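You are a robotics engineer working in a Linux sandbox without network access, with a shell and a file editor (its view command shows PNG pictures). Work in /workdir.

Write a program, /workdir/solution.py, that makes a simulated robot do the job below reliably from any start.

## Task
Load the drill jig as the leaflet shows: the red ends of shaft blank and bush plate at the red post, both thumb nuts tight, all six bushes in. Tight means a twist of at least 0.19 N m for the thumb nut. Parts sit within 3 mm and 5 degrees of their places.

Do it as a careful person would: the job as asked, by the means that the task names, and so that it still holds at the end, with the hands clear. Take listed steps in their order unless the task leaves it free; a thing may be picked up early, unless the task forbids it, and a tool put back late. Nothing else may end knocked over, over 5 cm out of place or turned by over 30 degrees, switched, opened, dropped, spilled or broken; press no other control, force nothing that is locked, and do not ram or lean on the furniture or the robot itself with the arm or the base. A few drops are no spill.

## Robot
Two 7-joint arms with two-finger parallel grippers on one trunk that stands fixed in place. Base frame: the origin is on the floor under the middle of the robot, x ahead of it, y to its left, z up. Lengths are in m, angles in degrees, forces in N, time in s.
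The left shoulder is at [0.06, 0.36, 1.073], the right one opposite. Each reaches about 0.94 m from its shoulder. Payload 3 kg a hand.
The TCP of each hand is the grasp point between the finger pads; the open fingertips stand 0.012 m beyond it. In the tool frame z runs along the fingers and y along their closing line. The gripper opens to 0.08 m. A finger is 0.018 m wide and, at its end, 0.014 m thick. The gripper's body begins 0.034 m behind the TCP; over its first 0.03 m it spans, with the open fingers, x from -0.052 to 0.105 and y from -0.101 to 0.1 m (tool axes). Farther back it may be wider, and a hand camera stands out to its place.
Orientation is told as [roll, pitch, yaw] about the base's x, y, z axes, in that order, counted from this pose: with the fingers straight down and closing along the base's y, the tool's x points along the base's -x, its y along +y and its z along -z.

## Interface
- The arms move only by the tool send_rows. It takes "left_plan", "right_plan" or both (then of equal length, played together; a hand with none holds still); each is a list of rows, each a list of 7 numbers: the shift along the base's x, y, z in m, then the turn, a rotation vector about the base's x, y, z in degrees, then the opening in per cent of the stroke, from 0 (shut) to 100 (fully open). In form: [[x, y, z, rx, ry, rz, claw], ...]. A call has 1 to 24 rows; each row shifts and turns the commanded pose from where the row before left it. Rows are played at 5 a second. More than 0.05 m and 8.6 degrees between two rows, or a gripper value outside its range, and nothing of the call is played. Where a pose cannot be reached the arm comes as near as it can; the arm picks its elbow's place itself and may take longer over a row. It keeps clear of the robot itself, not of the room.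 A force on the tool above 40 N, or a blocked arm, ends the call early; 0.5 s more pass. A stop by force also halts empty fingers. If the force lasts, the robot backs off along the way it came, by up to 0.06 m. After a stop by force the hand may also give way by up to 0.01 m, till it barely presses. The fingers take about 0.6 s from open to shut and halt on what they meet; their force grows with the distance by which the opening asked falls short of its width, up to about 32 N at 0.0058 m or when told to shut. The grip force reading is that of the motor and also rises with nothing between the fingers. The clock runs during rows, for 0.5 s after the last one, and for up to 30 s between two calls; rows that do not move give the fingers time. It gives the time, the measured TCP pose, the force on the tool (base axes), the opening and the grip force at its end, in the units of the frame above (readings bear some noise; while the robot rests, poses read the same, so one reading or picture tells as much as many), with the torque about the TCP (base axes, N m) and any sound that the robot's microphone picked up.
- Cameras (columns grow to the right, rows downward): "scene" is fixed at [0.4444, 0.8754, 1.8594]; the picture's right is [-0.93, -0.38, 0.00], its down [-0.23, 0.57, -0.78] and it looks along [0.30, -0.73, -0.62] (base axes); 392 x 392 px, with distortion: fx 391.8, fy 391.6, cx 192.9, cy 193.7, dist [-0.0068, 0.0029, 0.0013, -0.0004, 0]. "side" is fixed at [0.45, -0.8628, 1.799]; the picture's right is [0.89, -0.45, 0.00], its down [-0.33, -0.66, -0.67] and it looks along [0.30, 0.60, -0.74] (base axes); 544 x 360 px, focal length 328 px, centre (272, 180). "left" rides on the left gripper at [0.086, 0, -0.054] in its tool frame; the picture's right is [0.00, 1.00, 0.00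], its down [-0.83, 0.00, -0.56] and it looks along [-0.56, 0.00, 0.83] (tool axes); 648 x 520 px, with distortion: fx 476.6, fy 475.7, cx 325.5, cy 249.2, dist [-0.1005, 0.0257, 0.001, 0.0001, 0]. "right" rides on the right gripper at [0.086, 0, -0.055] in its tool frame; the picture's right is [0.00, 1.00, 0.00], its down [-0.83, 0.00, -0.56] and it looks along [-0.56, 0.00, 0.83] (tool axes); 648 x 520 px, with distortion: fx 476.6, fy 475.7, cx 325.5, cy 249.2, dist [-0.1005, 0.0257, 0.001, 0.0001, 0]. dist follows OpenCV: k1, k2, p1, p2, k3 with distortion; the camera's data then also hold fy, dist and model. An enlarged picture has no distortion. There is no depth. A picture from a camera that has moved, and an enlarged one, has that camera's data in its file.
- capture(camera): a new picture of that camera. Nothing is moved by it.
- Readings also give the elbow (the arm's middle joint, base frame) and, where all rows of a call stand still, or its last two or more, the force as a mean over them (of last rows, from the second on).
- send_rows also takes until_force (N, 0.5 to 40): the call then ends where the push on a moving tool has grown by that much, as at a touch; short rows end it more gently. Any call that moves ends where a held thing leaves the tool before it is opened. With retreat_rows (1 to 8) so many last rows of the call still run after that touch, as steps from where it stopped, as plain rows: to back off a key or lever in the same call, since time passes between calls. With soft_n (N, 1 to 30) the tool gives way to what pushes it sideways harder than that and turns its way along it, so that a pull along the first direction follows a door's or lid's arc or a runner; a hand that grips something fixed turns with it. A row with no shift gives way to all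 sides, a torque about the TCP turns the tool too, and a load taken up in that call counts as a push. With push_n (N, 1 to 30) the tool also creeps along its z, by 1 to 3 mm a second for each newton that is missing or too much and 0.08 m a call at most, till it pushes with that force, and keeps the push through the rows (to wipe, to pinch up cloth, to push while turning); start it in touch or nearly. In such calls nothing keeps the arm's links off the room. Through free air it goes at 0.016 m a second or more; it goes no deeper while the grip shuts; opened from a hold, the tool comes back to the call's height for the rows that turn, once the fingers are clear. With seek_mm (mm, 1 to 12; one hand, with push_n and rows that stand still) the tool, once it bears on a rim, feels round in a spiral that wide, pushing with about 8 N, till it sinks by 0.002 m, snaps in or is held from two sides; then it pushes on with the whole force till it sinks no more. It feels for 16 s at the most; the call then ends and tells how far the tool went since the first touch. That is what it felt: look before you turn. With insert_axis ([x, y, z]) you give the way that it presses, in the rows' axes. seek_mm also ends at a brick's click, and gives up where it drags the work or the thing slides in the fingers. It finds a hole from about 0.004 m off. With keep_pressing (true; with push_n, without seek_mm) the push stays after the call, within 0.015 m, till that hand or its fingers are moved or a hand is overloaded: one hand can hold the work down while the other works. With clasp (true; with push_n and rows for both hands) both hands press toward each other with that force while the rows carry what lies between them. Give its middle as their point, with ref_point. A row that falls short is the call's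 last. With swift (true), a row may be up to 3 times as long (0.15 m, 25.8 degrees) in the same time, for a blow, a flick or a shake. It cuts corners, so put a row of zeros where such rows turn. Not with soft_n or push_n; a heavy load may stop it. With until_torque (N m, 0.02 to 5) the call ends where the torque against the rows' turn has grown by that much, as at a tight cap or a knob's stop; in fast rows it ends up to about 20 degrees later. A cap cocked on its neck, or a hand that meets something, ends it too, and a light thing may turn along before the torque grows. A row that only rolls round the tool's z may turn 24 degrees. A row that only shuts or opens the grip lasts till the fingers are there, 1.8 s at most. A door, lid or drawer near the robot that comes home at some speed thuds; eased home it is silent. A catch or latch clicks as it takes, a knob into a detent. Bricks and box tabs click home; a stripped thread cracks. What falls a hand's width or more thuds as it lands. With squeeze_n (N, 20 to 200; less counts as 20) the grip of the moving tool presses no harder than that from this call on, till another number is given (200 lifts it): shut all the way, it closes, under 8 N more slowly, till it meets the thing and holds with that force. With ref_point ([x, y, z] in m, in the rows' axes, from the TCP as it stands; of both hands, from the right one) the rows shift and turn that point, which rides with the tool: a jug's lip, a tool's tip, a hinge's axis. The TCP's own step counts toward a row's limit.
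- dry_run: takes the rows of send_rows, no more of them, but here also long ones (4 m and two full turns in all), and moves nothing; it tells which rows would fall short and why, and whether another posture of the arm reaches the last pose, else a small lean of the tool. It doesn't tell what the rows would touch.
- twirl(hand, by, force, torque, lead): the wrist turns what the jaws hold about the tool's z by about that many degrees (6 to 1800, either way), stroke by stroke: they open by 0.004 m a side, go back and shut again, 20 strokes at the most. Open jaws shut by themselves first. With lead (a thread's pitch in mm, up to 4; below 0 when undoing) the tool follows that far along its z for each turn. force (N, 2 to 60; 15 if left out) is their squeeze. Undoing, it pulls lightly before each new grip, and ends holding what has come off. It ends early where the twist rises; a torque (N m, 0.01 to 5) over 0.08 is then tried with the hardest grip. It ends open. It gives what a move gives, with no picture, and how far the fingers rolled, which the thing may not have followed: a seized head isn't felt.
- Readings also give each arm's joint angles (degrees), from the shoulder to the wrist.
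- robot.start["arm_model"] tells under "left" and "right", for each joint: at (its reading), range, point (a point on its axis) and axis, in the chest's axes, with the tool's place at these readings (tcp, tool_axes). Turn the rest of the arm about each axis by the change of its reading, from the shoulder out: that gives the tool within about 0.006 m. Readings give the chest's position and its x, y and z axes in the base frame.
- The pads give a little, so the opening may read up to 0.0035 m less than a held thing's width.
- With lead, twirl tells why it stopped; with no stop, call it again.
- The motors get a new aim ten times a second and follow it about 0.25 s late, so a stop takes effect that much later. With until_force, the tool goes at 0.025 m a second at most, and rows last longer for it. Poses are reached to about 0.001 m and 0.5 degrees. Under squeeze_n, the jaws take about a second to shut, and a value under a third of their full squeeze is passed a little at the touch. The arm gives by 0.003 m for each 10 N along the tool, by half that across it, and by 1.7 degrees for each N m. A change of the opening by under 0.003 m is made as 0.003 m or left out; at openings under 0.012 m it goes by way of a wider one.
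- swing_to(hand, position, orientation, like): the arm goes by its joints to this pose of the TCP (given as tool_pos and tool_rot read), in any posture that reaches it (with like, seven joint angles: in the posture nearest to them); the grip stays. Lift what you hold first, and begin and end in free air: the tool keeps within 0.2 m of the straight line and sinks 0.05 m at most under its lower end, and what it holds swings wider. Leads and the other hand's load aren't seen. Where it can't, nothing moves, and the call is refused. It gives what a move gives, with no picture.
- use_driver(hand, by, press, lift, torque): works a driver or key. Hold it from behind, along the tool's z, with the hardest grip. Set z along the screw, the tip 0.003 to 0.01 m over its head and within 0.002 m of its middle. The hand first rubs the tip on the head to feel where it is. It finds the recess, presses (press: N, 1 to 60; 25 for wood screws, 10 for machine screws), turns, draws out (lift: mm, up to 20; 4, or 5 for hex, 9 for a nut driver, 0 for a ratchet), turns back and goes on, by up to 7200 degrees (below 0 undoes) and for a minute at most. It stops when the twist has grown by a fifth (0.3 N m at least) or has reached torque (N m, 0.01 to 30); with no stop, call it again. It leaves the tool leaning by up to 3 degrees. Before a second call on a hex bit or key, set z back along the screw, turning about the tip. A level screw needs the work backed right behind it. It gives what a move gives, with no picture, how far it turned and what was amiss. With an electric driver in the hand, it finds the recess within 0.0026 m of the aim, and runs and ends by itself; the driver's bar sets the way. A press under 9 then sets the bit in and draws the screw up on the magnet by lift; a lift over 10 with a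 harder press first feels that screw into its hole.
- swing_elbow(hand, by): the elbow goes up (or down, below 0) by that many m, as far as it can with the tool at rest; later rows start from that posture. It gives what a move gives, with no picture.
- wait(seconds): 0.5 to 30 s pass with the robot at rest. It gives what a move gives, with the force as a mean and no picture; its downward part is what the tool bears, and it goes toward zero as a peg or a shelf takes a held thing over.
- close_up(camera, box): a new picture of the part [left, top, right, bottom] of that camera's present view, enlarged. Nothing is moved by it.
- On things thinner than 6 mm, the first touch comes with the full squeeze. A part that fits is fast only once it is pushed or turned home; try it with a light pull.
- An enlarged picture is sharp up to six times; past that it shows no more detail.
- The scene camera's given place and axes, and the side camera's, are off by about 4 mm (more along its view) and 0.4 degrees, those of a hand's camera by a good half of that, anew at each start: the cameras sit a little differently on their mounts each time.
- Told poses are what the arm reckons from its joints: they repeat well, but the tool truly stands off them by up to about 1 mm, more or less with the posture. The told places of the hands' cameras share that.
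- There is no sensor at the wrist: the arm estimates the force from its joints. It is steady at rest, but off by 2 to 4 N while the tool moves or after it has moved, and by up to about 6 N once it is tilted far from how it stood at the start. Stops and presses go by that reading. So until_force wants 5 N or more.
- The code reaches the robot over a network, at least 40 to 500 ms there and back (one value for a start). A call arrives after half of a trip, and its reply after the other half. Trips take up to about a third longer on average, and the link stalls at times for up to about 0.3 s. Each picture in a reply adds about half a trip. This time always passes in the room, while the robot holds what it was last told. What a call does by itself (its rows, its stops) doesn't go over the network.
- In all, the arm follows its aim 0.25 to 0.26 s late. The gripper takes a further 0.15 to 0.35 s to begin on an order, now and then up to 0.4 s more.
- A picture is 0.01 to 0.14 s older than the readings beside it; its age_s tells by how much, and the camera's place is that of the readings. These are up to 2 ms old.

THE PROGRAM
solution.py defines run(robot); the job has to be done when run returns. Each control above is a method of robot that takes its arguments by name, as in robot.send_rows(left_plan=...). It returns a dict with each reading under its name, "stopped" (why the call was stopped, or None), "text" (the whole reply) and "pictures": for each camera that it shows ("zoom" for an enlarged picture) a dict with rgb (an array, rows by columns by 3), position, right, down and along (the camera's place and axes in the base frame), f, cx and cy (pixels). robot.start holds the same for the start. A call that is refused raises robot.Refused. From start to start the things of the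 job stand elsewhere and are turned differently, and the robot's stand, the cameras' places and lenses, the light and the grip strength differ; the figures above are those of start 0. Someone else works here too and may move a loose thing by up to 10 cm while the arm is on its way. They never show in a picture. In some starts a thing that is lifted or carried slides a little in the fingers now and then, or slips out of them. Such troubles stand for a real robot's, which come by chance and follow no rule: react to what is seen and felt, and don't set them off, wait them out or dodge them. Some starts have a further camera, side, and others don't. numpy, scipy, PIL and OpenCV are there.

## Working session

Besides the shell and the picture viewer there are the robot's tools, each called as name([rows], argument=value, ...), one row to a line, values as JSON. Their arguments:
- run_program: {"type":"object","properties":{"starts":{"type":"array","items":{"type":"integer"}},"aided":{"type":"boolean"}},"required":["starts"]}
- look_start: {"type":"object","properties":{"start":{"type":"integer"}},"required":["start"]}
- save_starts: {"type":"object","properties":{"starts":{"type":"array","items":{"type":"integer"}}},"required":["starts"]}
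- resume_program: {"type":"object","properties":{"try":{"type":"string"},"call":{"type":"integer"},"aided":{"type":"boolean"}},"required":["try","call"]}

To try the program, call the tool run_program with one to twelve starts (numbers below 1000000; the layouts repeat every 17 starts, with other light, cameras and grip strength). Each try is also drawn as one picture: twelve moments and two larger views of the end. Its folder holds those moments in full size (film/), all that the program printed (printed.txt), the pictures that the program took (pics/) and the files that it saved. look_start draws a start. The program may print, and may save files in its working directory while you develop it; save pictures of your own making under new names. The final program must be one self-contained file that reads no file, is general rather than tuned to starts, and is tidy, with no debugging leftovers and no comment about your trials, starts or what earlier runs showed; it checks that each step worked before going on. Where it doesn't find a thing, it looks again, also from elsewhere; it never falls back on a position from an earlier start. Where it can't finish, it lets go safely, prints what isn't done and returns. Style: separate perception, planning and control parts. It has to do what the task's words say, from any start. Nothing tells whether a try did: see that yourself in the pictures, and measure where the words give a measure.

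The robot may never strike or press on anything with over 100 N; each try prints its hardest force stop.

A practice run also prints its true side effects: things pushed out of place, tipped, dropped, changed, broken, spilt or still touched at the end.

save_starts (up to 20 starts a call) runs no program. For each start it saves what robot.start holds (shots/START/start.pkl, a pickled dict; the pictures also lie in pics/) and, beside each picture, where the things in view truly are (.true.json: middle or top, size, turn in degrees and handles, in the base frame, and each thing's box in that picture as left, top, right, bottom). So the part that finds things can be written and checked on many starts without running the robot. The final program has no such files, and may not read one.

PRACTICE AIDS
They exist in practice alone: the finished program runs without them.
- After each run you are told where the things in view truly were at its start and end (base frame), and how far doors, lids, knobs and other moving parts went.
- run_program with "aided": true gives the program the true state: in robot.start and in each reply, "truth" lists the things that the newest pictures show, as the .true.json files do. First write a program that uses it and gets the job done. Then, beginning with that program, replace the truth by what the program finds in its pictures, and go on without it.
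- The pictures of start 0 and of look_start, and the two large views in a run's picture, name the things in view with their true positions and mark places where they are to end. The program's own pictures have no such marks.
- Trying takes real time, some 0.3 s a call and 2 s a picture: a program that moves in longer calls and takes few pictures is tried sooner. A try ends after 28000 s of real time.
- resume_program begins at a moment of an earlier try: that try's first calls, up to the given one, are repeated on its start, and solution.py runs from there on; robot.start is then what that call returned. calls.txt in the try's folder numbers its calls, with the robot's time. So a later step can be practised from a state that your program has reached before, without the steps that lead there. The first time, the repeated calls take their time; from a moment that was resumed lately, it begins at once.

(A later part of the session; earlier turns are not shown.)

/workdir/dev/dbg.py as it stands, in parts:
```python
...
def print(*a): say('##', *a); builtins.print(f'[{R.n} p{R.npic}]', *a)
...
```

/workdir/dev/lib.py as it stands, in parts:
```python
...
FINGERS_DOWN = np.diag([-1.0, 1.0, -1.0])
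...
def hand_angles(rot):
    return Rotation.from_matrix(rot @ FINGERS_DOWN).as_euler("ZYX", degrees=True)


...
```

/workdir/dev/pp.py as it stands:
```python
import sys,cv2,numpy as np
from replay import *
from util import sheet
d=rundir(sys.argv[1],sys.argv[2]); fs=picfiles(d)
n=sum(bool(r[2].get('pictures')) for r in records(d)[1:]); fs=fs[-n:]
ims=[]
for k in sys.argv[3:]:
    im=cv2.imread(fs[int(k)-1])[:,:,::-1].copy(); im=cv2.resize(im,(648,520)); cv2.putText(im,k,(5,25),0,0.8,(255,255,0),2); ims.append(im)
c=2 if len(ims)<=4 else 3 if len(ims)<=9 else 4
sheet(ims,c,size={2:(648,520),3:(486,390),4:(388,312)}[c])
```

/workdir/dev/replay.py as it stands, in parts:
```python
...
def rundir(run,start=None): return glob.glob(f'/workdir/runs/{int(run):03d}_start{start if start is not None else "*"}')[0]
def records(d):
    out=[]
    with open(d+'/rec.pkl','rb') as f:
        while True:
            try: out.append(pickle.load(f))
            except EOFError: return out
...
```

run_program(starts=[1,3,4,5,6,7,8], aided=true)

```text
start 1: the program ran to its end; ended at 164 s after 71 calls; force stops 0; side effects: none; picture: runs/018_start1/film.png
truly, at the start (base frame, m): vee block middle [0.664, -0.514, 0.815], turned -128.0 degrees; vee block middle [0.766, -0.529, 0.815], turned -3.0 degrees; shaft blank middle [0.574, -0.28, 0.819], turned 90.0 degrees; bush plate middle [0.63, -0.269, 0.806], turned 92.0 degrees; drill bush middle [0.67, 0.003, 0.81], turned 127.0 degrees; drill bush middle [0.608, -0.04, 0.81], turned -65.0 degrees; drill bush middle [0.689, -0.107, 0.807], turned 98.0 degrees; drill bush middle [0.761, -0.093, 0.81], turned 46.0 degrees; drill bush middle [0.781, 0.015, 0.81], turned 13.0 degrees; drill bush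 middle [0.775, -0.041, 0.81], turned -138.0 degrees; thumb nut middle [0.541, -0.022, 0.807], turned 35.0 degrees; thumb nut middle [0.54, -0.498, 0.807], turned 178.0 degrees; green plug middle [0.563, 0.071, 0.806], turned -180.0 degrees; red plug middle [0.594, 0.076, 0.806], turned 0.0 degrees; blue plug middle [0.621, 0.071, 0.806], turned -180.0 degrees; yellow plug middle [0.65, 0.076, 0.806], turned -180.0 degrees
truly, at the end (base frame, m): vee block middle [0.664, -0.514, 0.815], turned -128.0 degrees; vee block middle [0.766, -0.529, 0.815], turned -3.0 degrees; shaft blank middle [0.574, -0.28, 0.819], turned 90.0 degrees; bush plate middle [0.63, -0.269, 0.806], turned 92.0 degrees; drill bush middle [0.67, 0.003, 0.81], turned 127.0 degrees; drill bush middle [0.608, -0.04, 0.81], turned -65.0 degrees; drill bush middle [0.689, -0.107, 0.807], turned 98.0 degrees; drill bush middle [0.761, -0.093, 0.81], turned 46.0 degrees; drill bush middle [0.781, 0.015, 0.81], turned 13.0 degrees; drill bush middle [0.775, -0.041, 0.81], turned -138.0 degrees; thumb nut middle [0.541, -0.022, 0.807], turned 35.0 degrees; thumb nut middle [0.54, -0.498, 0.807], turned 178.0 degrees; yellow plug middle [0.65, 0.076, 0.806], turned -180.0 degrees; blue plug middle [0.621, 0.071, 0.806], turned -180.0 degrees; red plug middle [0.594, 0.076, 0.806], turned 0.0 degrees; green plug middle [0.563, 0.071, 0.806], turned -180.0 degrees
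truly, parts that move: idle roller turns from 0 (shut) to 360 (open) degrees: 0 at the start, 0 to 0 on the way, 0 at the end; power key of the roller stand slides from 0 (shut) to 2 (open) mm: -0 at the start, -0 to -0 on the way, -0 at the end; driven roller turns from 0 (shut) to 360 (open) degrees: 0 at the start, 0 to 0 on the way, 0 at the end
[70 p31] Stopped: the arm can't reach there
[71 p31] Not done: 2 x vee block, 1 x shaft blank, 1 x bush plate, 2 x thumb nut, 6 x drill bush

start 3: the program ran to its end; ended at 1458 s after 485 calls; force stops 0; side effects: none; picture: runs/018_start3/film.png
truly, at the start (base frame, m): vee block middle [0.733, -0.267, 0.815], turned -25.0 degrees; vee block middle [0.586, -0.53, 0.815], turned 135.0 degrees; shaft blank middle [0.524, -0.28, 0.819], turned 90.0 degrees; bush plate middle [0.577, -0.278, 0.806], turned -88.0 degrees; drill bush middle [0.584, -0.04, 0.815], turned -90.0 degrees; drill bush middle [0.584, -0.076, 0.815], turned -90.0 degrees; drill bush middle [0.744, 0.007, 0.81], turned -125.0 degrees; drill bush middle [0.695, -0.034, 0.808], turned -93.0 degrees; drill bush middle [0.702, -0.106, 0.808], turned -8.0 degrees; drill bush middle [0.634, 0.03, 0.81], turned 32.0 degrees; thumb nut middle [0.51, 0.007, 0.807], turned 46.0 degrees; thumb nut middle [0.497, -0.481, 0.807], turned -141.0 degrees; power key of the roller stand middle [0.792, -0.46, 0.821], slid to -0.0 (shut 0.0, open 0.002); idle roller middle [0.822, -0.46, 0.85], turned to 0.0 degrees (shut 0.0, open 360.0); green plug middle [0.513, 0.071, 0.806], turned -180.0 degrees; driven roller middle [0.848, -0.46, 0.85], turned to 0.0 degrees (shut 0.0, open 360.0)
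truly, at the end (base frame, m): vee block middle [0.672, -0.218, 0.825], turned -90.0 degrees; vee block middle [0.672, -0.334, 0.825], turned 90.0 degrees; shaft blank middle [0.672, -0.279, 0.838], turned -90.0 degrees; bush plate middle [0.672, -0.28, 0.849], turned -90.0 degrees; drill bush middle [0.672, -0.232, 0.855], turned -90.0 degrees; drill bush middle [0.672, -0.286, 0.855], turned -100.0 degrees; drill bush middle [0.672, -0.259, 0.855], turned 155.0 degrees; drill bush middle [0.672, -0.205, 0.855], turned -120.0 degrees; drill bush middle [0.702, -0.106, 0.808], turned -8.0 degrees; drill bush middle [0.672, -0.313, 0.855], turned 32.0 degrees; thumb nut middle [0.672, -0.146, 0.862], turned 16.0 degrees; thumb nut middle [0.672, -0.414, 0.862], turned -172.0 degrees; reject crate middle [0.87, -0.14, 0.837], turned -90.0 degrees; yellow plug middle [0.6, 0.076, 0.806], turned -180.0 degrees; blue plug middle [0.571, 0.071, 0.806], turned -180.0 degrees; red plug middle [0.544, 0.076, 0.806], turned 0.0 degrees
truly, parts that move: power key of the roller stand slides from 0 (shut) to 2 (open) mm: -0 at the start, -0 to -0 on the way, -0 at the end; idle roller turns from 0 (shut) to 360 (open) degrees: 0 at the start, 0 to 0 on the way, 0 at the end; driven roller turns from 0 (shut) to 360 (open) degrees: 0 at the start, 0 to 0 on the way, 0 at the end; right bench drawer slides from 0 (shut) to 340 (open) mm: 0 at the start, 0 to 0 on the way, 0 at the end
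solution.py:1780: UserWarning: Gimbal lock detected. Setting third angle to zero since it is not possible to uniquely determine all angles.
  m = after(r, *a, **k)
[329 p69] drill bush: the hand has no room at the drill bush
[423 p87] drill bush: the hand has no room at the drill bush
[428 p89] drill bush: the hand has no room at the drill bush
[433 p91] drill bush: the hand has no room at the drill bush
[438 p93] drill bush: the hand has no room at the drill bush
[444 p95] drill bush: the hand has no room at the drill bush
[449 p97] drill bush: the hand has no room at the drill bush
[454 p99] drill bush: the hand has no room at the drill bush
[459 p101] drill bush: the hand has no room at the drill bush
[464 p103] drill bush: the hand has no room at the drill bush
[469 p105] drill bush: the hand has no room at the drill bush
[474 p107] drill bush: the hand has no room at the drill bush
[479 p109] drill bush: the hand has no room at the drill bush
[485 p111] Not done: 1 x drill bush

start 4: the program ran to its end; ended at 154 s after 77 calls; force stops 0; side effects: none; picture: runs/018_start4/film.png
truly, at the start (base frame, m): vee block middle [0.746, -0.367, 0.815], turned -52.0 degrees; vee block middle [0.624, -0.418, 0.815], turned -16.0 degrees; shaft blank middle [0.524, -0.23, 0.819], turned 90.0 degrees; bush plate middle [0.566, -0.21, 0.806], turned -88.0 degrees; drill bush middle [0.592, 0.044, 0.808], turned 0.0 degrees; drill bush middle [0.584, -0.026, 0.815], turned -90.0 degrees; drill bush middle [0.738, 0.0, 0.81], turned 12.0 degrees; drill bush middle [0.622, -0.062, 0.807], turned 61.0 degrees; drill bush middle [0.521, -0.002, 0.81], turned 52.0 degrees; drill bush middle [0.679, 0.11, 0.81], turned -44.0 degrees; thumb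 nut middle [0.504, -0.056, 0.807], turned -77.0 degrees; thumb nut middle [0.57, -0.401, 0.807], turned -113.0 degrees; blue plug middle [0.571, 0.121, 0.806], turned 180.0 degrees; red plug middle [0.544, 0.126, 0.806], turned 0.0 degrees; yellow plug middle [0.6, 0.126, 0.806], turned 180.0 degrees; green plug middle [0.513, 0.121, 0.806], turned 180.0 degrees
truly, at the end (base frame, m): vee block middle [0.746, -0.367, 0.815], turned -52.0 degrees; vee block middle [0.624, -0.418, 0.815], turned -16.0 degrees; shaft blank middle [0.524, -0.23, 0.819], turned 90.0 degrees; bush plate middle [0.566, -0.21, 0.806], turned -88.0 degrees; drill bush middle [0.592, 0.044, 0.808], turned 0.0 degrees; drill bush middle [0.584, -0.026, 0.815], turned -90.0 degrees; drill bush middle [0.738, 0.0, 0.81], turned 12.0 degrees; drill bush middle [0.622, -0.062, 0.807], turned 61.0 degrees; drill bush middle [0.521, -0.002, 0.81], turned 52.0 degrees; drill bush middle [0.679, 0.11, 0.81], turned -44.0 degrees; thumb nut middle [0.504, -0.056, 0.807], turned -77.0 degrees; thumb nut middle [0.57, -0.401, 0.807], turned -113.0 degrees; yellow plug middle [0.6, 0.126, 0.806], turned 180.0 degrees; blue plug middle [0.571, 0.121, 0.806], turned 180.0 degrees; red plug middle [0.544, 0.126, 0.806], turned 0.0 degrees; green plug middle [0.513, 0.121, 0.806], turned 180.0 degrees
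truly, parts that move: power key of the roller stand slides from 0 (shut) to 2 (open) mm: -0 at the start, -0 to -0 on the way, -0 at the end; idle roller turns from 0 (shut) to 360 (open) degrees: 0 at the start, 0 to 0 on the way, 0 at the end; driven roller turns from 0 (shut) to 360 (open) degrees: 0 at the start, 0 to 0 on the way, 0 at the end
[76 p32] Stopped: the arm can't reach there
[77 p32] Not done: 2 x vee block, 1 x shaft blank, 1 x bush plate, 2 x thumb nut, 6 x drill bush

start 5: the program ran to its end; ended at 1068 s after 412 calls; force stops 0; side effects: none; picture: runs/018_start5/film.png
truly, at the start (base frame, m): vee block middle [0.565, -0.524, 0.815], turned 77.0 degrees; vee block middle [0.492, -0.547, 0.815], turned 76.0 degrees; shaft blank middle [0.474, -0.28, 0.819], turned 90.0 degrees; bush plate middle [0.531, -0.3, 0.806], turned -92.0 degrees; drill bush middle [0.467, -0.043, 0.81], turned 22.0 degrees; drill bush middle [0.486, -0.003, 0.81], turned 150.0 degrees; drill bush middle [0.669, 0.04, 0.81], turned 143.0 degrees; drill bush middle [0.689, -0.072, 0.81], turned -145.0 degrees; drill bush middle [0.628, 0.022, 0.81], turned -51.0 degrees; drill bush middle [0.688, -0.211, 0.81], turned -61.0 degrees; thumb nut middle [0.489, -0.116, 0.807], turned 158.0 degrees; thumb nut middle [0.445, -0.493, 0.807], turned 20.0 degrees; yellow plug middle [0.55, 0.076, 0.806], turned -180.0 degrees; blue plug middle [0.521, 0.071, 0.806], turned -180.0 degrees; red plug middle [0.494, 0.076, 0.806], turned 0.0 degrees; green plug middle [0.463, 0.071, 0.806], turned -180.0 degrees
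truly, at the end (base frame, m): vee block middle [0.622, -0.334, 0.825], turned 90.0 degrees; vee block middle [0.622, -0.218, 0.825], turned 90.0 degrees; shaft blank middle [0.622, -0.279, 0.838], turned -90.0 degrees; bush plate middle [0.622, -0.28, 0.849], turned -90.0 degrees; drill bush middle [0.622, -0.205, 0.855], turned 2.0 degrees; drill bush middle [0.623, -0.259, 0.855], turned 130.0 degrees; drill bush middle [0.622, -0.313, 0.855], turned -177.0 degrees; drill bush middle [0.622, -0.232, 0.855], turned -55.0 degrees; drill bush middle [0.623, -0.286, 0.855], turned -11.0 degrees; drill bush middle [0.623, -0.352, 0.855], turned -11.0 degrees; thumb nut middle [0.622, -0.414, 0.862], turned 126.0 degrees; thumb nut middle [0.622, -0.146, 0.862], turned -12.0 degrees; reject crate middle [0.82, -0.14, 0.837], turned -90.0 degrees; idle roller middle [0.772, -0.46, 0.85], turned to 0.0 degrees (shut 0.0, open 360.0); power key of the roller stand middle [0.742, -0.46, 0.821], slid to -0.0 (shut 0.0, open 0.002); driven roller middle [0.798, -0.46, 0.85], turned to 0.0 degrees (shut 0.0, open 360.0)
truly, parts that move: idle roller turns from 0 (shut) to 360 (open) degrees: 0 at the start, 0 to 0 on the way, 0 at the end; power key of the roller stand slides from 0 (shut) to 2 (open) mm: -0 at the start, -0 to -0 on the way, -0 at the end; driven roller turns from 0 (shut) to 360 (open) degrees: 0 at the start, 0 to 0 on the way, 0 at the end; right bench drawer slides from 0 (shut) to 340 (open) mm: 0 at the start, 0 to 0 on the way, 0 at the end
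[349 p78] drill bush: the drill bush is no longer there
[359 p81] drill bush: the drill bush is no longer there
[412 p91] The jig is loaded.

start 6: the program ran to its end; ended at 1050 s after 426 calls; force stops 0; side effects: none; picture: runs/018_start6/film.png
truly, at the start (base frame, m): vee block middle [0.648, -0.43, 0.815], turned -8.0 degrees; vee block middle [0.696, -0.302, 0.815], turned 169.0 degrees; shaft blank middle [0.474, -0.23, 0.819], turned 90.0 degrees; bush plate middle [0.545, -0.211, 0.806], turned -86.0 degrees; drill bush middle [0.466, -0.058, 0.81], turned -96.0 degrees; drill bush middle [0.534, -0.026, 0.815], turned -90.0 degrees; drill bush middle [0.611, -0.057, 0.81], turned -114.0 degrees; drill bush middle [0.551, 0.073, 0.81], turned 171.0 degrees; drill bush middle [0.674, -0.021, 0.81], turned 23.0 degrees; drill bush middle [0.59, 0.104, 0.81], turned -119.0 degrees; thumb nut middle [0.468, -0.008, 0.807], turned -88.0 degrees; thumb nut middle [0.522, -0.503, 0.807], turned -64.0 degrees; power key of the roller stand middle [0.742, -0.41, 0.821], slid to -0.0 (shut 0.0, open 0.002); idle roller middle [0.772, -0.41, 0.85], turned to 0.0 degrees (shut 0.0, open 360.0); driven roller middle [0.798, -0.41, 0.85], turned to 0.0 degrees (shut 0.0, open 360.0); green plug middle [0.463, 0.121, 0.806], turned -180.0 degrees
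truly, at the end (base frame, m): vee block middle [0.622, -0.284, 0.825], turned -90.0 degrees; vee block middle [0.622, -0.168, 0.825], turned -90.0 degrees; shaft blank middle [0.622, -0.23, 0.838], turned -90.0 degrees; bush plate middle [0.622, -0.23, 0.849], turned -90.0 degrees; drill bush middle [0.622, -0.236, 0.855], turned -76.0 degrees; drill bush middle [0.623, -0.155, 0.855], turned -91.0 degrees; drill bush middle [0.622, -0.182, 0.855], turned -115.0 degrees; drill bush middle [0.622, -0.302, 0.855], turned 152.0 degrees; drill bush middle [0.622, -0.263, 0.855], turned 113.0 degrees; drill bush middle [0.622, -0.209, 0.855], turned -49.0 degrees; thumb nut middle [0.622, -0.096, 0.862], turned -115.0 degrees; thumb nut middle [0.622, -0.364, 0.862], turned -94.0 degrees; idle roller middle [0.772, -0.41, 0.85], turned to 0.0 degrees (shut 0.0, open 360.0); power key of the roller stand middle [0.742, -0.41, 0.821], slid to -0.0 (shut 0.0, open 0.002); driven roller middle [0.798, -0.41, 0.85], turned to 0.0 degrees (shut 0.0, open 360.0); reject crate middle [0.82, -0.09, 0.837], turned -90.0 degrees
truly, parts that move: power key of the roller stand slides from 0 (shut) to 2 (open) mm: -0 at the start, -0 to -0 on the way, -0 at the end; idle roller turns from 0 (shut) to 360 (open) degrees: 0 at the start, 0 to 0 on the way, 0 at the end; driven roller turns from 0 (shut) to 360 (open) degrees: 0 at the start, 0 to 0 on the way, 0 at the end; right bench drawer slides from 0 (shut) to 340 (open) mm: 0 at the start, 0 to 0 on the way, 0 at the end
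[426 p85] The jig is loaded.

start 7: the program ran to its end; ended at 150 s after 72 calls; force stops 0; side effects: none; picture: runs/018_start7/film.png
truly, at the start (base frame, m): vee block middle [0.724, -0.485, 0.815], turned -48.0 degrees; vee block middle [0.573, -0.493, 0.815], turned 161.0 degrees; shaft blank middle [0.524, -0.23, 0.819], turned 90.0 degrees; bush plate middle [0.583, -0.208, 0.806], turned -102.0 degrees; drill bush middle [0.65, -0.062, 0.81], turned 0.0 degrees; drill bush middle [0.513, 0.024, 0.81], turned -6.0 degrees; drill bush middle [0.734, -0.054, 0.81], turned -77.0 degrees; drill bush middle [0.649, 0.114, 0.81], turned -38.0 degrees; drill bush middle [0.732, -0.008, 0.81], turned 23.0 degrees; drill bush middle [0.715, 0.056, 0.81], turned -47.0 degrees; thumb nut middle [0.512, -0.025, 0.807], turned -93.0 degrees; thumb nut middle [0.521, -0.405, 0.807], turned 98.0 degrees; power key of the roller stand middle [0.792, -0.41, 0.821], slid to -0.0 (shut 0.0, open 0.002); idle roller middle [0.822, -0.41, 0.85], turned to 0.0 degrees (shut 0.0, open 360.0); dial arm middle [0.838, 0.566, 0.925], turned to -0.0 degrees (shut 0.0, open 100.0); dial plunger middle [0.825, 0.57, 0.874], slid to -0.0 (shut 0.0, open 0.008)
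truly, at the end (base frame, m): vee block middle [0.724, -0.485, 0.815], turned -48.0 degrees; vee block middle [0.573, -0.493, 0.815], turned 161.0 degrees; shaft blank middle [0.524, -0.23, 0.819], turned 90.0 degrees; bush plate middle [0.583, -0.208, 0.806], turned -102.0 degrees; drill bush middle [0.65, -0.062, 0.81], turned 0.0 degrees; drill bush middle [0.513, 0.024, 0.81], turned -6.0 degrees; drill bush middle [0.734, -0.054, 0.81], turned -77.0 degrees; drill bush middle [0.649, 0.114, 0.81], turned -38.0 degrees; drill bush middle [0.732, -0.008, 0.81], turned 23.0 degrees; drill bush middle [0.715, 0.056, 0.81], turned -47.0 degrees; thumb nut middle [0.512, -0.025, 0.807], turned -93.0 degrees; thumb nut middle [0.521, -0.405, 0.807], turned 98.0 degrees; yellow plug middle [0.6, 0.126, 0.806], turned -180.0 degrees; blue plug middle [0.571, 0.121, 0.806], turned -180.0 degrees; red plug middle [0.544, 0.126, 0.806], turned 0.0 degrees; green plug middle [0.513, 0.121, 0.806], turned -180.0 degrees
truly, parts that move: power key of the roller stand slides from 0 (shut) to 2 (open) mm: -0 at the start, -0 to -0 on the way, -0 at the end; idle roller turns from 0 (shut) to 360 (open) degrees: 0 at the start, 0 to 0 on the way, 0 at the end; dial arm turns from 0 (shut) to 100 (open) degrees: -0 at the start, -0 to -0 on the way, -0 at the end; dial plunger slides from 0 (shut) to 8 (open) mm: -0 at the start, -0 to -0 on the way, -0 at the end; driven roller turns from 0 (shut) to 360 (open) degrees: 0 at the start, 0 to 0 on the way, 0 at the end
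[71 p30] Stopped: the arm can't reach there
[72 p30] Not done: 2 x vee block, 1 x shaft blank, 1 x bush plate, 2 x thumb nut, 6 x drill bush

start 8: the program ran to its end; ended at 133 s after 70 calls; force stops 0; side effects: none; picture: runs/018_start8/film.png
truly, at the start (base frame, m): vee block middle [0.487, -0.525, 0.815], turned -9.0 degrees; vee block middle [0.633, -0.508, 0.815], turned 151.0 degrees; shaft blank middle [0.474, -0.28, 0.819], turned 90.0 degrees; bush plate middle [0.548, -0.263, 0.806], turned -90.0 degrees; drill bush middle [0.543, -0.009, 0.81], turned 25.0 degrees; drill bush middle [0.686, -0.058, 0.81], turned -26.0 degrees; drill bush middle [0.632, -0.108, 0.81], turned 8.0 degrees; drill bush middle [0.597, -0.111, 0.81], turned 140.0 degrees; drill bush middle [0.643, -0.024, 0.81], turned 168.0 degrees; drill bush middle [0.669, -0.097, 0.81], turned -38.0 degrees; thumb nut middle [0.474, -0.021, 0.807], turned 136.0 degrees; thumb nut middle [0.492, -0.463, 0.807], turned -87.0 degrees; green plug middle [0.463, 0.071, 0.806], turned -180.0 degrees; power key of the roller stand middle [0.742, -0.46, 0.821], slid to -0.0 (shut 0.0, open 0.002); idle roller middle [0.772, -0.46, 0.85], turned to 0.0 degrees (shut 0.0, open 360.0); red plug middle [0.494, 0.076, 0.806], turned 0.0 degrees
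truly, at the end (base frame, m): vee block middle [0.487, -0.525, 0.815], turned -9.0 degrees; vee block middle [0.633, -0.508, 0.815], turned 151.0 degrees; shaft blank middle [0.474, -0.28, 0.819], turned 90.0 degrees; bush plate middle [0.548, -0.263, 0.806], turned -90.0 degrees; drill bush middle [0.543, -0.009, 0.81], turned 25.0 degrees; drill bush middle [0.686, -0.058, 0.81], turned -26.0 degrees; drill bush middle [0.632, -0.108, 0.81], turned 8.0 degrees; drill bush middle [0.597, -0.111, 0.81], turned 140.0 degrees; drill bush middle [0.643, -0.024, 0.81], turned 168.0 degrees; drill bush middle [0.669, -0.097, 0.81], turned -38.0 degrees; thumb nut middle [0.474, -0.021, 0.807], turned 136.0 degrees; thumb nut middle [0.492, -0.463, 0.807], turned -87.0 degrees; yellow plug middle [0.55, 0.076, 0.806], turned -180.0 degrees; blue plug middle [0.521, 0.071, 0.806], turned -180.0 degrees; red plug middle [0.494, 0.076, 0.806], turned 0.0 degrees; crate for good shafts middle [0.93, 0.18, 0.837], turned -90.0 degrees
truly, parts that move: power key of the roller stand slides from 0 (shut) to 2 (open) mm: -0 at the start, -0 to -0 on the way, -0 at the end; idle roller turns from 0 (shut) to 360 (open) degrees: 0 at the start, 0 to 0 on the way, 0 at the end; driven roller turns from 0 (shut) to 360 (open) degrees: 0 at the start, 0 to 0 on the way, 0 at the end
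[69 p30] Stopped: the arm can't reach there
[70 p30] Not done: 2 x vee block, 1 x shaft blank, 1 x bush plate, 2 x thumb nut, 6 x drill bush
```

```bash
cd /workdir/dev && cat > calls.py <<'E'
from replay import *
from lib import *
np.set_printoptions(precision=1,suppress=True,linewidth=170)
rec=records(rundir(sys.argv[1],sys.argv[2])); a,b=int(sys.argv[3]),int(sys.argv[4])
for i,(n,kw,d) in list(enumerate(rec))[a:b+1]:
    if 'right_tool_pos' in d:
        rot=Rotation.from_euler('xyz',d['right_tool_rot'],degrees=True).as_matrix()@FINGERS_DOWN
        p=np.array(kw.get('right_plan',[[0]*7]))
        ex=' | '.join(l for l in d['text'].split('\n') if l and not l.startswith(('left_','right_','t:','chest','right joints','truth')))[:int(sys.argv[5]) if len(sys.argv)>5 else 150]
        print(i,n[:5],len(p),p[:,:3].sum(0)*1000,'->',np.array(d['right_tool_pos'])*1000,hand_angles(rot),'F',np.array(d['right_contact_force']),'g%.1f'%(d['right_finger_gap']*1000),np.round(d['right_joint angles']).astype(int),ex)
    else: print(i,n)
E
for s in 1 4 7 8; do tail -4 ../runs/018_start$s/trace.txt | head -2| cut -c1-200; n=$(tail -1 ../runs/018_start$s/trace.txt | cut -d' ' -f1 | tr -d '['); python3 calls.py 18 $s $((n-6)) $((n-1)) 250; done
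```

```text
[66 p31 156s] recognise drill bush guess [759.5 -94.  810.2] -> drill bush [761.3 -93.1 811.1] up 1.00 s0.95 err [ 0.3 -0.1  1.1] tilt 0 yaw 46.0 
[70 p31 163s] ## Stopped: the arm can't reach there
65 send_ 14 [-40.9  37.1   2.3] -> [729.6 -91.4 918.4] [-0.2  0.5 -0.2] F [-0.9 -1.9  0.5] g80.0 [26 40 -5 82  4 58 20] 
66 close_up
67 send_ 16 [ 21.8 141.1  -6.3] -> [740.7 -15.4 915.2] [58.8 13.1 -0.1] F [ 0.9 -0.9 -0.5] g80.0 [ 28  71   1  26  -8  95 -30] right hand out of reach, approached as far as the arm can: row 10 (row 10: the arm is stretched; short by 0.009 m and 6.0 degrees)
68 send_ 16 [ 20.3 131.7  -5.9] -> [740.6  -7.4 914.5] [65.7 14.  -1.4] F [ 0.6 -0.1  0.3] g80.0 [ 30  70  -2  28  -8  93 -36] right hand out of reach, approached as far as the arm can: row 2 (row 2: the arm is stretched; short by 0.011 m and 7.0 degrees)
69 send_ 23 [ 31.7 188.4  -7.6] -> [739.6  -5.4 914.5] [67.9 14.4 -1.3] F [-0.5  0.8  0.7] g80.0 [ 31  71  -2  27  -8  93 -38] right hand out of reach, approached as far as the arm can: row 2 (row 2: the arm is stretched; short by 0.008 m and 5.0 degrees)
70 send_ 23 [ 32.7 186.4  -7.6] -> [738.   -0.7 913.9] [72.3 15.3 -1.6] F [0.4 0.6 0.4] g80.0 [ 32  70  -2  28  -9  92 -41] right hand out of reach, approached as far as the arm can: row 2 (row 2: the arm is stretched; short by 0.005 m and 3.0 degrees)
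[72 p32 145s] recognise drill bush guess [774.1 264.2 808.8] -> None 
[76 p32 152s] ## Stopped: the arm can't reach there
71 send_ 2 [-0.3 -0.1 -1.6] -> [730.6 219.9 904.1] [-134.7   46.1    0.4] F [0.8 2.9 0.3] g79.9 [  21   69   31   59  -53   15 -157] 
72 close_up
73 send_ 19 [ -38.2 -159.5    5.8] -> [701.8  98.2 909. ] [123.4  41.3   0.1] F [-1.1 -0.6 -0.3] g79.9 [ 46  74  -2  27 -38  89 -74] right hand out of reach, approached as far as the arm can: row 15 (row 15: the arm is stretched; short by 0.003 m and 3.0 degrees)
74 send_ 18 [ -34.  -141.8    5.1] -> [700.7  95.8 908.4] [122.4  41.4   0.2] F [-1.1 -0.8 -0.5] g79.9 [ 46  75  -2  27 -38  90 -73] right hand out of reach, approached as far as the arm can: row 1 (row 1: the arm is stretched; short by 0.007 m and 7.0 degrees)
75 send_ 24 [ -42.5 -177.7    7.3] -> [698.2  92.7 908.2] [120.6  41.4  -0. ] F [-1.1 -1.  -0.8] g79.9 [ 46  74  -5  27 -35  90 -72] right hand out of reach, approached as far as the arm can: row 2 (row 2: the arm is stretched; short by 0.004 m and 4.0 degrees)
76 send_ 23 [ -40.  -174.6    7.5] -> [696.3  89.2 908.1] [119.1  41.1   0.1] F [-1.1 -0.8 -0.7] g79.9 [ 47  74  -6  27 -33  91 -71] right hand out of reach, approached as far as the arm can: row 2 (row 2: the arm is stretched; short by 0.005 m and 5.0 degrees)
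[65 p30 139s] recognise drill bush guess [769.3 264.5 809.6] -> None 
[71 p30 148s] ## Stopped: the arm can't reach there
66 send_ 22 [   6.6 -140.2    5.5] -> [726.7 150.3 913.6] [145.9  42.6  -0.2] F [-1.9 -1.2 -0.6] g80.1 [ 41  76  18  28 -62  76 -86] right hand out of reach, approached as far as the arm can: row 12 (row 12: the arm is stretched; short by 0.002 m and 4.0 degrees)
67 send_ 21 [   6.  -126.9    4.9] -> [726.1 149.3 914.1] [145.5  42.6  -0.1] F [-1.8 -1.1 -0.6] g80.1 [ 41  76  18  26 -62  77 -87] right hand out of reach, approached as far as the arm can: row 1 (row 1: the arm is stretched; short by 0.006 m and 7.0 degrees)
68 send_ 17 [   6.5 -103.5    3.6] -> [725.  146.4 913.8] [144.   42.6  -0.3] F [-2.1 -1.1 -0.2] g80.1 [ 42  77  17  25 -60  78 -86] right hand out of reach, approached as far as the arm can: row 2 (row 2: the arm is stretched; short by 0.003 m and 4.0 degrees)
69 send_ 16 [  5.7 -90.6   3.1] -> [724.  144.9 913.4] [143.2  42.6  -0.4] F [-1.7 -1.   0.1] g80.1 [ 42  77  17  25 -60  79 -86] right hand out of reach, approached as far as the arm can: row 1 (row 1: the arm is stretched; short by 0.006 m and 6.0 degrees)
70 send_ 16 [  7.4 -98.1   3.8] -> [723.2 142.6 914.1] [141.7  42.6  -0.7] F [-1.  -1.4 -0.2] g80.1 [ 42  77  14  26 -58  79 -85] right hand out of reach, approached as far as the arm can: row 2 (row 2: the arm is stretched; short by 0.003 m and 4.0 degrees)
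71 send_ 16 [  6.9 -91.6   3.6] -> [722.4 140.7 913.3] [141.3  42.6  -0.5] F [-1.2 -1.2 -0.9] g80.1 [ 42  75  14  28 -58  78 -83] right hand out of reach, approached as far as the arm can: row 1 (row 1: the arm is stretched; short by 0.005 m and 7.0 degrees)
[61 p29 117s] recognise drill bush guess [ 631.9 -107.6  809. ] -> drill bush [ 632.  -107.8  810.2] up 1.00 s0.93 err [-0.   0.2  0.2] tilt 0 yaw 8.0 
[69 p30 132s] ## Stopped: the arm can't reach there
64 send_ 2 [-1.1 -1.2  1.5] -> [689.3 196.  918.7] [-149.8   34.    -0.3] F [-0.3  2.3  0. ] g80.1 [  10   64   49   71  -75   39 -131] 
65 close_up
66 send_ 14 [-7.  -4.3 -3.5] -> [684.6 192.  916.3] [155.8  20.4  -0.4] F [-0.5  0.8 -0.8] g80.1 [  36   77   42   26  -61   79 -100] right hand out of reach, approached as far as the arm can: row 9 (row 9: the arm is stretched; short by 0.002 m and 4.0 degrees)
67 send_ 14 [-6.5 -4.  -3.2] -> [682.2 190.1 915.2] [152.2  19.6  -1. ] F [-0.5  0.4 -1. ] g80.1 [ 36  77  42  25 -60  80 -97] right hand out of reach, approached as far as the arm can: row 1 (row 1: the arm is stretched; short by 0.002 m and 4.0 degrees)
68 send_ 20 [-6.  -2.4 -3.6] -> [680.9 188.1 914.6] [150.1  19.1  -1.1] F [0.2 1.9 0.1] g80.1 [ 36  77  42  25 -60  81 -96] right hand out of reach, approached as far as the arm can: row 2 (row 2: the arm is stretched; short by 0.002 m and 5.0 degrees)
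69 send_ 20 [-4.7 -0.4 -3. ] -> [678.4 187.6 914. ] [148.2  18.6  -1.2] F [-3.3  1.9 -1.5] g80.1 [ 38  76  34  24 -52  80 -95] right hand out of reach, approached as far as the arm can: row 2 (row 2: the arm is stretched; short by 0.002 m and 5.0 degrees)
```

```bash
cd /workdir/dev && grep -A14 -B2 '^\[34[0-4] .*PLAN' ../runs/018_start5/trace.txt | cut -c1-220; echo; grep -E 'PLAN|set_down|take|recog|##' ../runs/018_start3/trace.txt | sed -n '13,16p;24,40p' | cut -c1-220;  python3 pp.py 18 5 78 79 80 81
```

```text
[70 p33 136s] PLAN vee block [ 732.7 -267.4  814.1] up 1.00 s0.94 err [-0.3 -0.4 -0.9] tilt 0 yaw -25.0 :: c20.8 g14.1 sw0 firm 1 seat None room4 sh0 pick [155.  45.] place [150.  45.] tool [ 6.4 28.4]
[82 p35 185s] take gap 35.9 hold [-16.   -0.   24.9] [-180.    45.3  180. ] joints [ -11.3   34.8   22.2  110.8 -102.8   32.7  -60. ] 
[87 p35 197s] set_down [ 717.4 -554.1  798.9] [150.   0.   0.] 
[91 p37 204s] recognise vee block guess [ 717.4 -554.1  813.9] -> vee block [ 716.2 -553.5  815.1] up 1.00 s0.91 err [-0.8  0.5  0.1] tilt 0 yaw -30.0 
[172 p51 328s] take gap 31.7 hold [-0.3 -0.  20. ] [  0.    0.2 180. ] joints [-28.1  21.8  35.3 132.1 -23.4  32.1 -67. ] 
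[185 p53 348s] PLAN thumb nut [ 496.7 -481.1  807.2] up 1.00 s0.95 err [-0.3 -0.1  0.2] tilt 0 yaw -141.0 :: c0.5 g0.0 sw0 firm 1 seat 134 room4 sh8 pick [30.  0.] place [30.  0.] tool [ 0.  13.5]
[196 p55 364s] take gap 24.6 hold [-0.2  0.  14.4] [180.   0. 180.] joints [-29.9  10.2  13.3 146.5  -5.7  23.7 -41.2] 
[233 p57 575s] PLAN thumb nut [509.1   6.6 806.8] up 1.00 s0.80 err [-0.9 -0.4 -0.2] tilt 0 yaw 46.0 :: c0.5 g0.0 sw0 firm 1 seat -134 room4 sh8 pick [60.  0.] place [60.  0.] tool [ 0.  13.5]
[242 p59 589s] take gap 24.4 hold [-0.4 -0.  14.2] [180.   -0.1 180. ] joints [ 23.   26.2  15.9 120.8 -12.   34.5 -12.6] 
[284 p61 808s] PLAN drill bush [694.9 -34.4 807.6] up 0.00 s0.84 err [-0.1 -0.4 -0.4] tilt 90 yaw -93.0 :: c20.7 g6.2 sw0 firm 0 seat None room4 sh0 pick [13.  1.] place [136.   1.] tool [-5.3 15. ]
[295 p63 842s] take gap 15.0 hold [13.9  3.8  6.1] [ 180.   -88.8 -163.8] joints [25.2 46.1  2.2 83.4 -1.7 51.7 14.6] 
[299 p63 854s] set_down [ 584.4 -160.8  806.9] [120.  90.   0.] 
[304 p65 862s] recognise drill bush guess [ 579.4 -152.1  806.9] -> drill bush [ 579.1 -149.9  807.5] up 0.00 s0.83 err [ 0.1  0.1 -0.5] tilt 90 yaw 47.0 
[304 p65 862s] PLAN drill bush [ 579.1 -149.9  807.5] up 0.00 s0.83 err [ 0.1  0.1 -0.5] tilt 90 yaw 47.0 :: c12.2 g5.5 sw0 firm 1 seat -75 room4 sh4 pick [138.  38.] place [ 50. -52.] tool [-8.7 21.8]
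[315 p67 880s] take gap 14.5 hold [11.1  0.  21.4] [-180.   -51.9 -180. ] joints [ 22.4  22.3   6.5 127.6 -72.1  40.  -49.5] 
[329 p69 903s] ## drill bush: the hand has no room at the drill bush
[334 p71 937s] recognise drill bush guess [ 702.  -105.7  806.7] -> drill bush [ 702.  -105.7  807.1] up 0.00 s0.86 err [ 0.   0.3 -0.9] tilt 90 yaw -8.0 
[334 p71 937s] PLAN drill bush [583.6 -39.8 815.2] up 1.00 s0.84 err [-0.4  0.2  0.2] tilt 0 yaw -90.0 :: c0.7 g0.2 sw0 firm 1 seat -48 room4 sh0 pick [90.  0.] place [90.  0.] tool [ 0. 23.]
[343 p73 952s] take gap 14.5 hold [-0.5 -0.  24.3] [180.    0.1 180. ] joints [ 44.2  28.7 -13.3 113.1  10.1  39.4 -65.1] 
[354 p75 967s] PLAN drill bush [583.6 -76.  814.8] up 1.00 s0.83 err [-0.4  0.  -0.2] tilt 0 yaw -90.0 :: c0.5 g0.2 sw0 firm 1 seat 6 room4 sh0 pick [0. 0.] place [-10.   0.] tool [ 0. 23.]
[365 p77 983s] take gap 14.5 hold [ 0.1 -0.  23.7] [180.    0.5 180. ] joints [ 56.2  29.2 -28.3 116.3  21.6  40.   14. ] 
```

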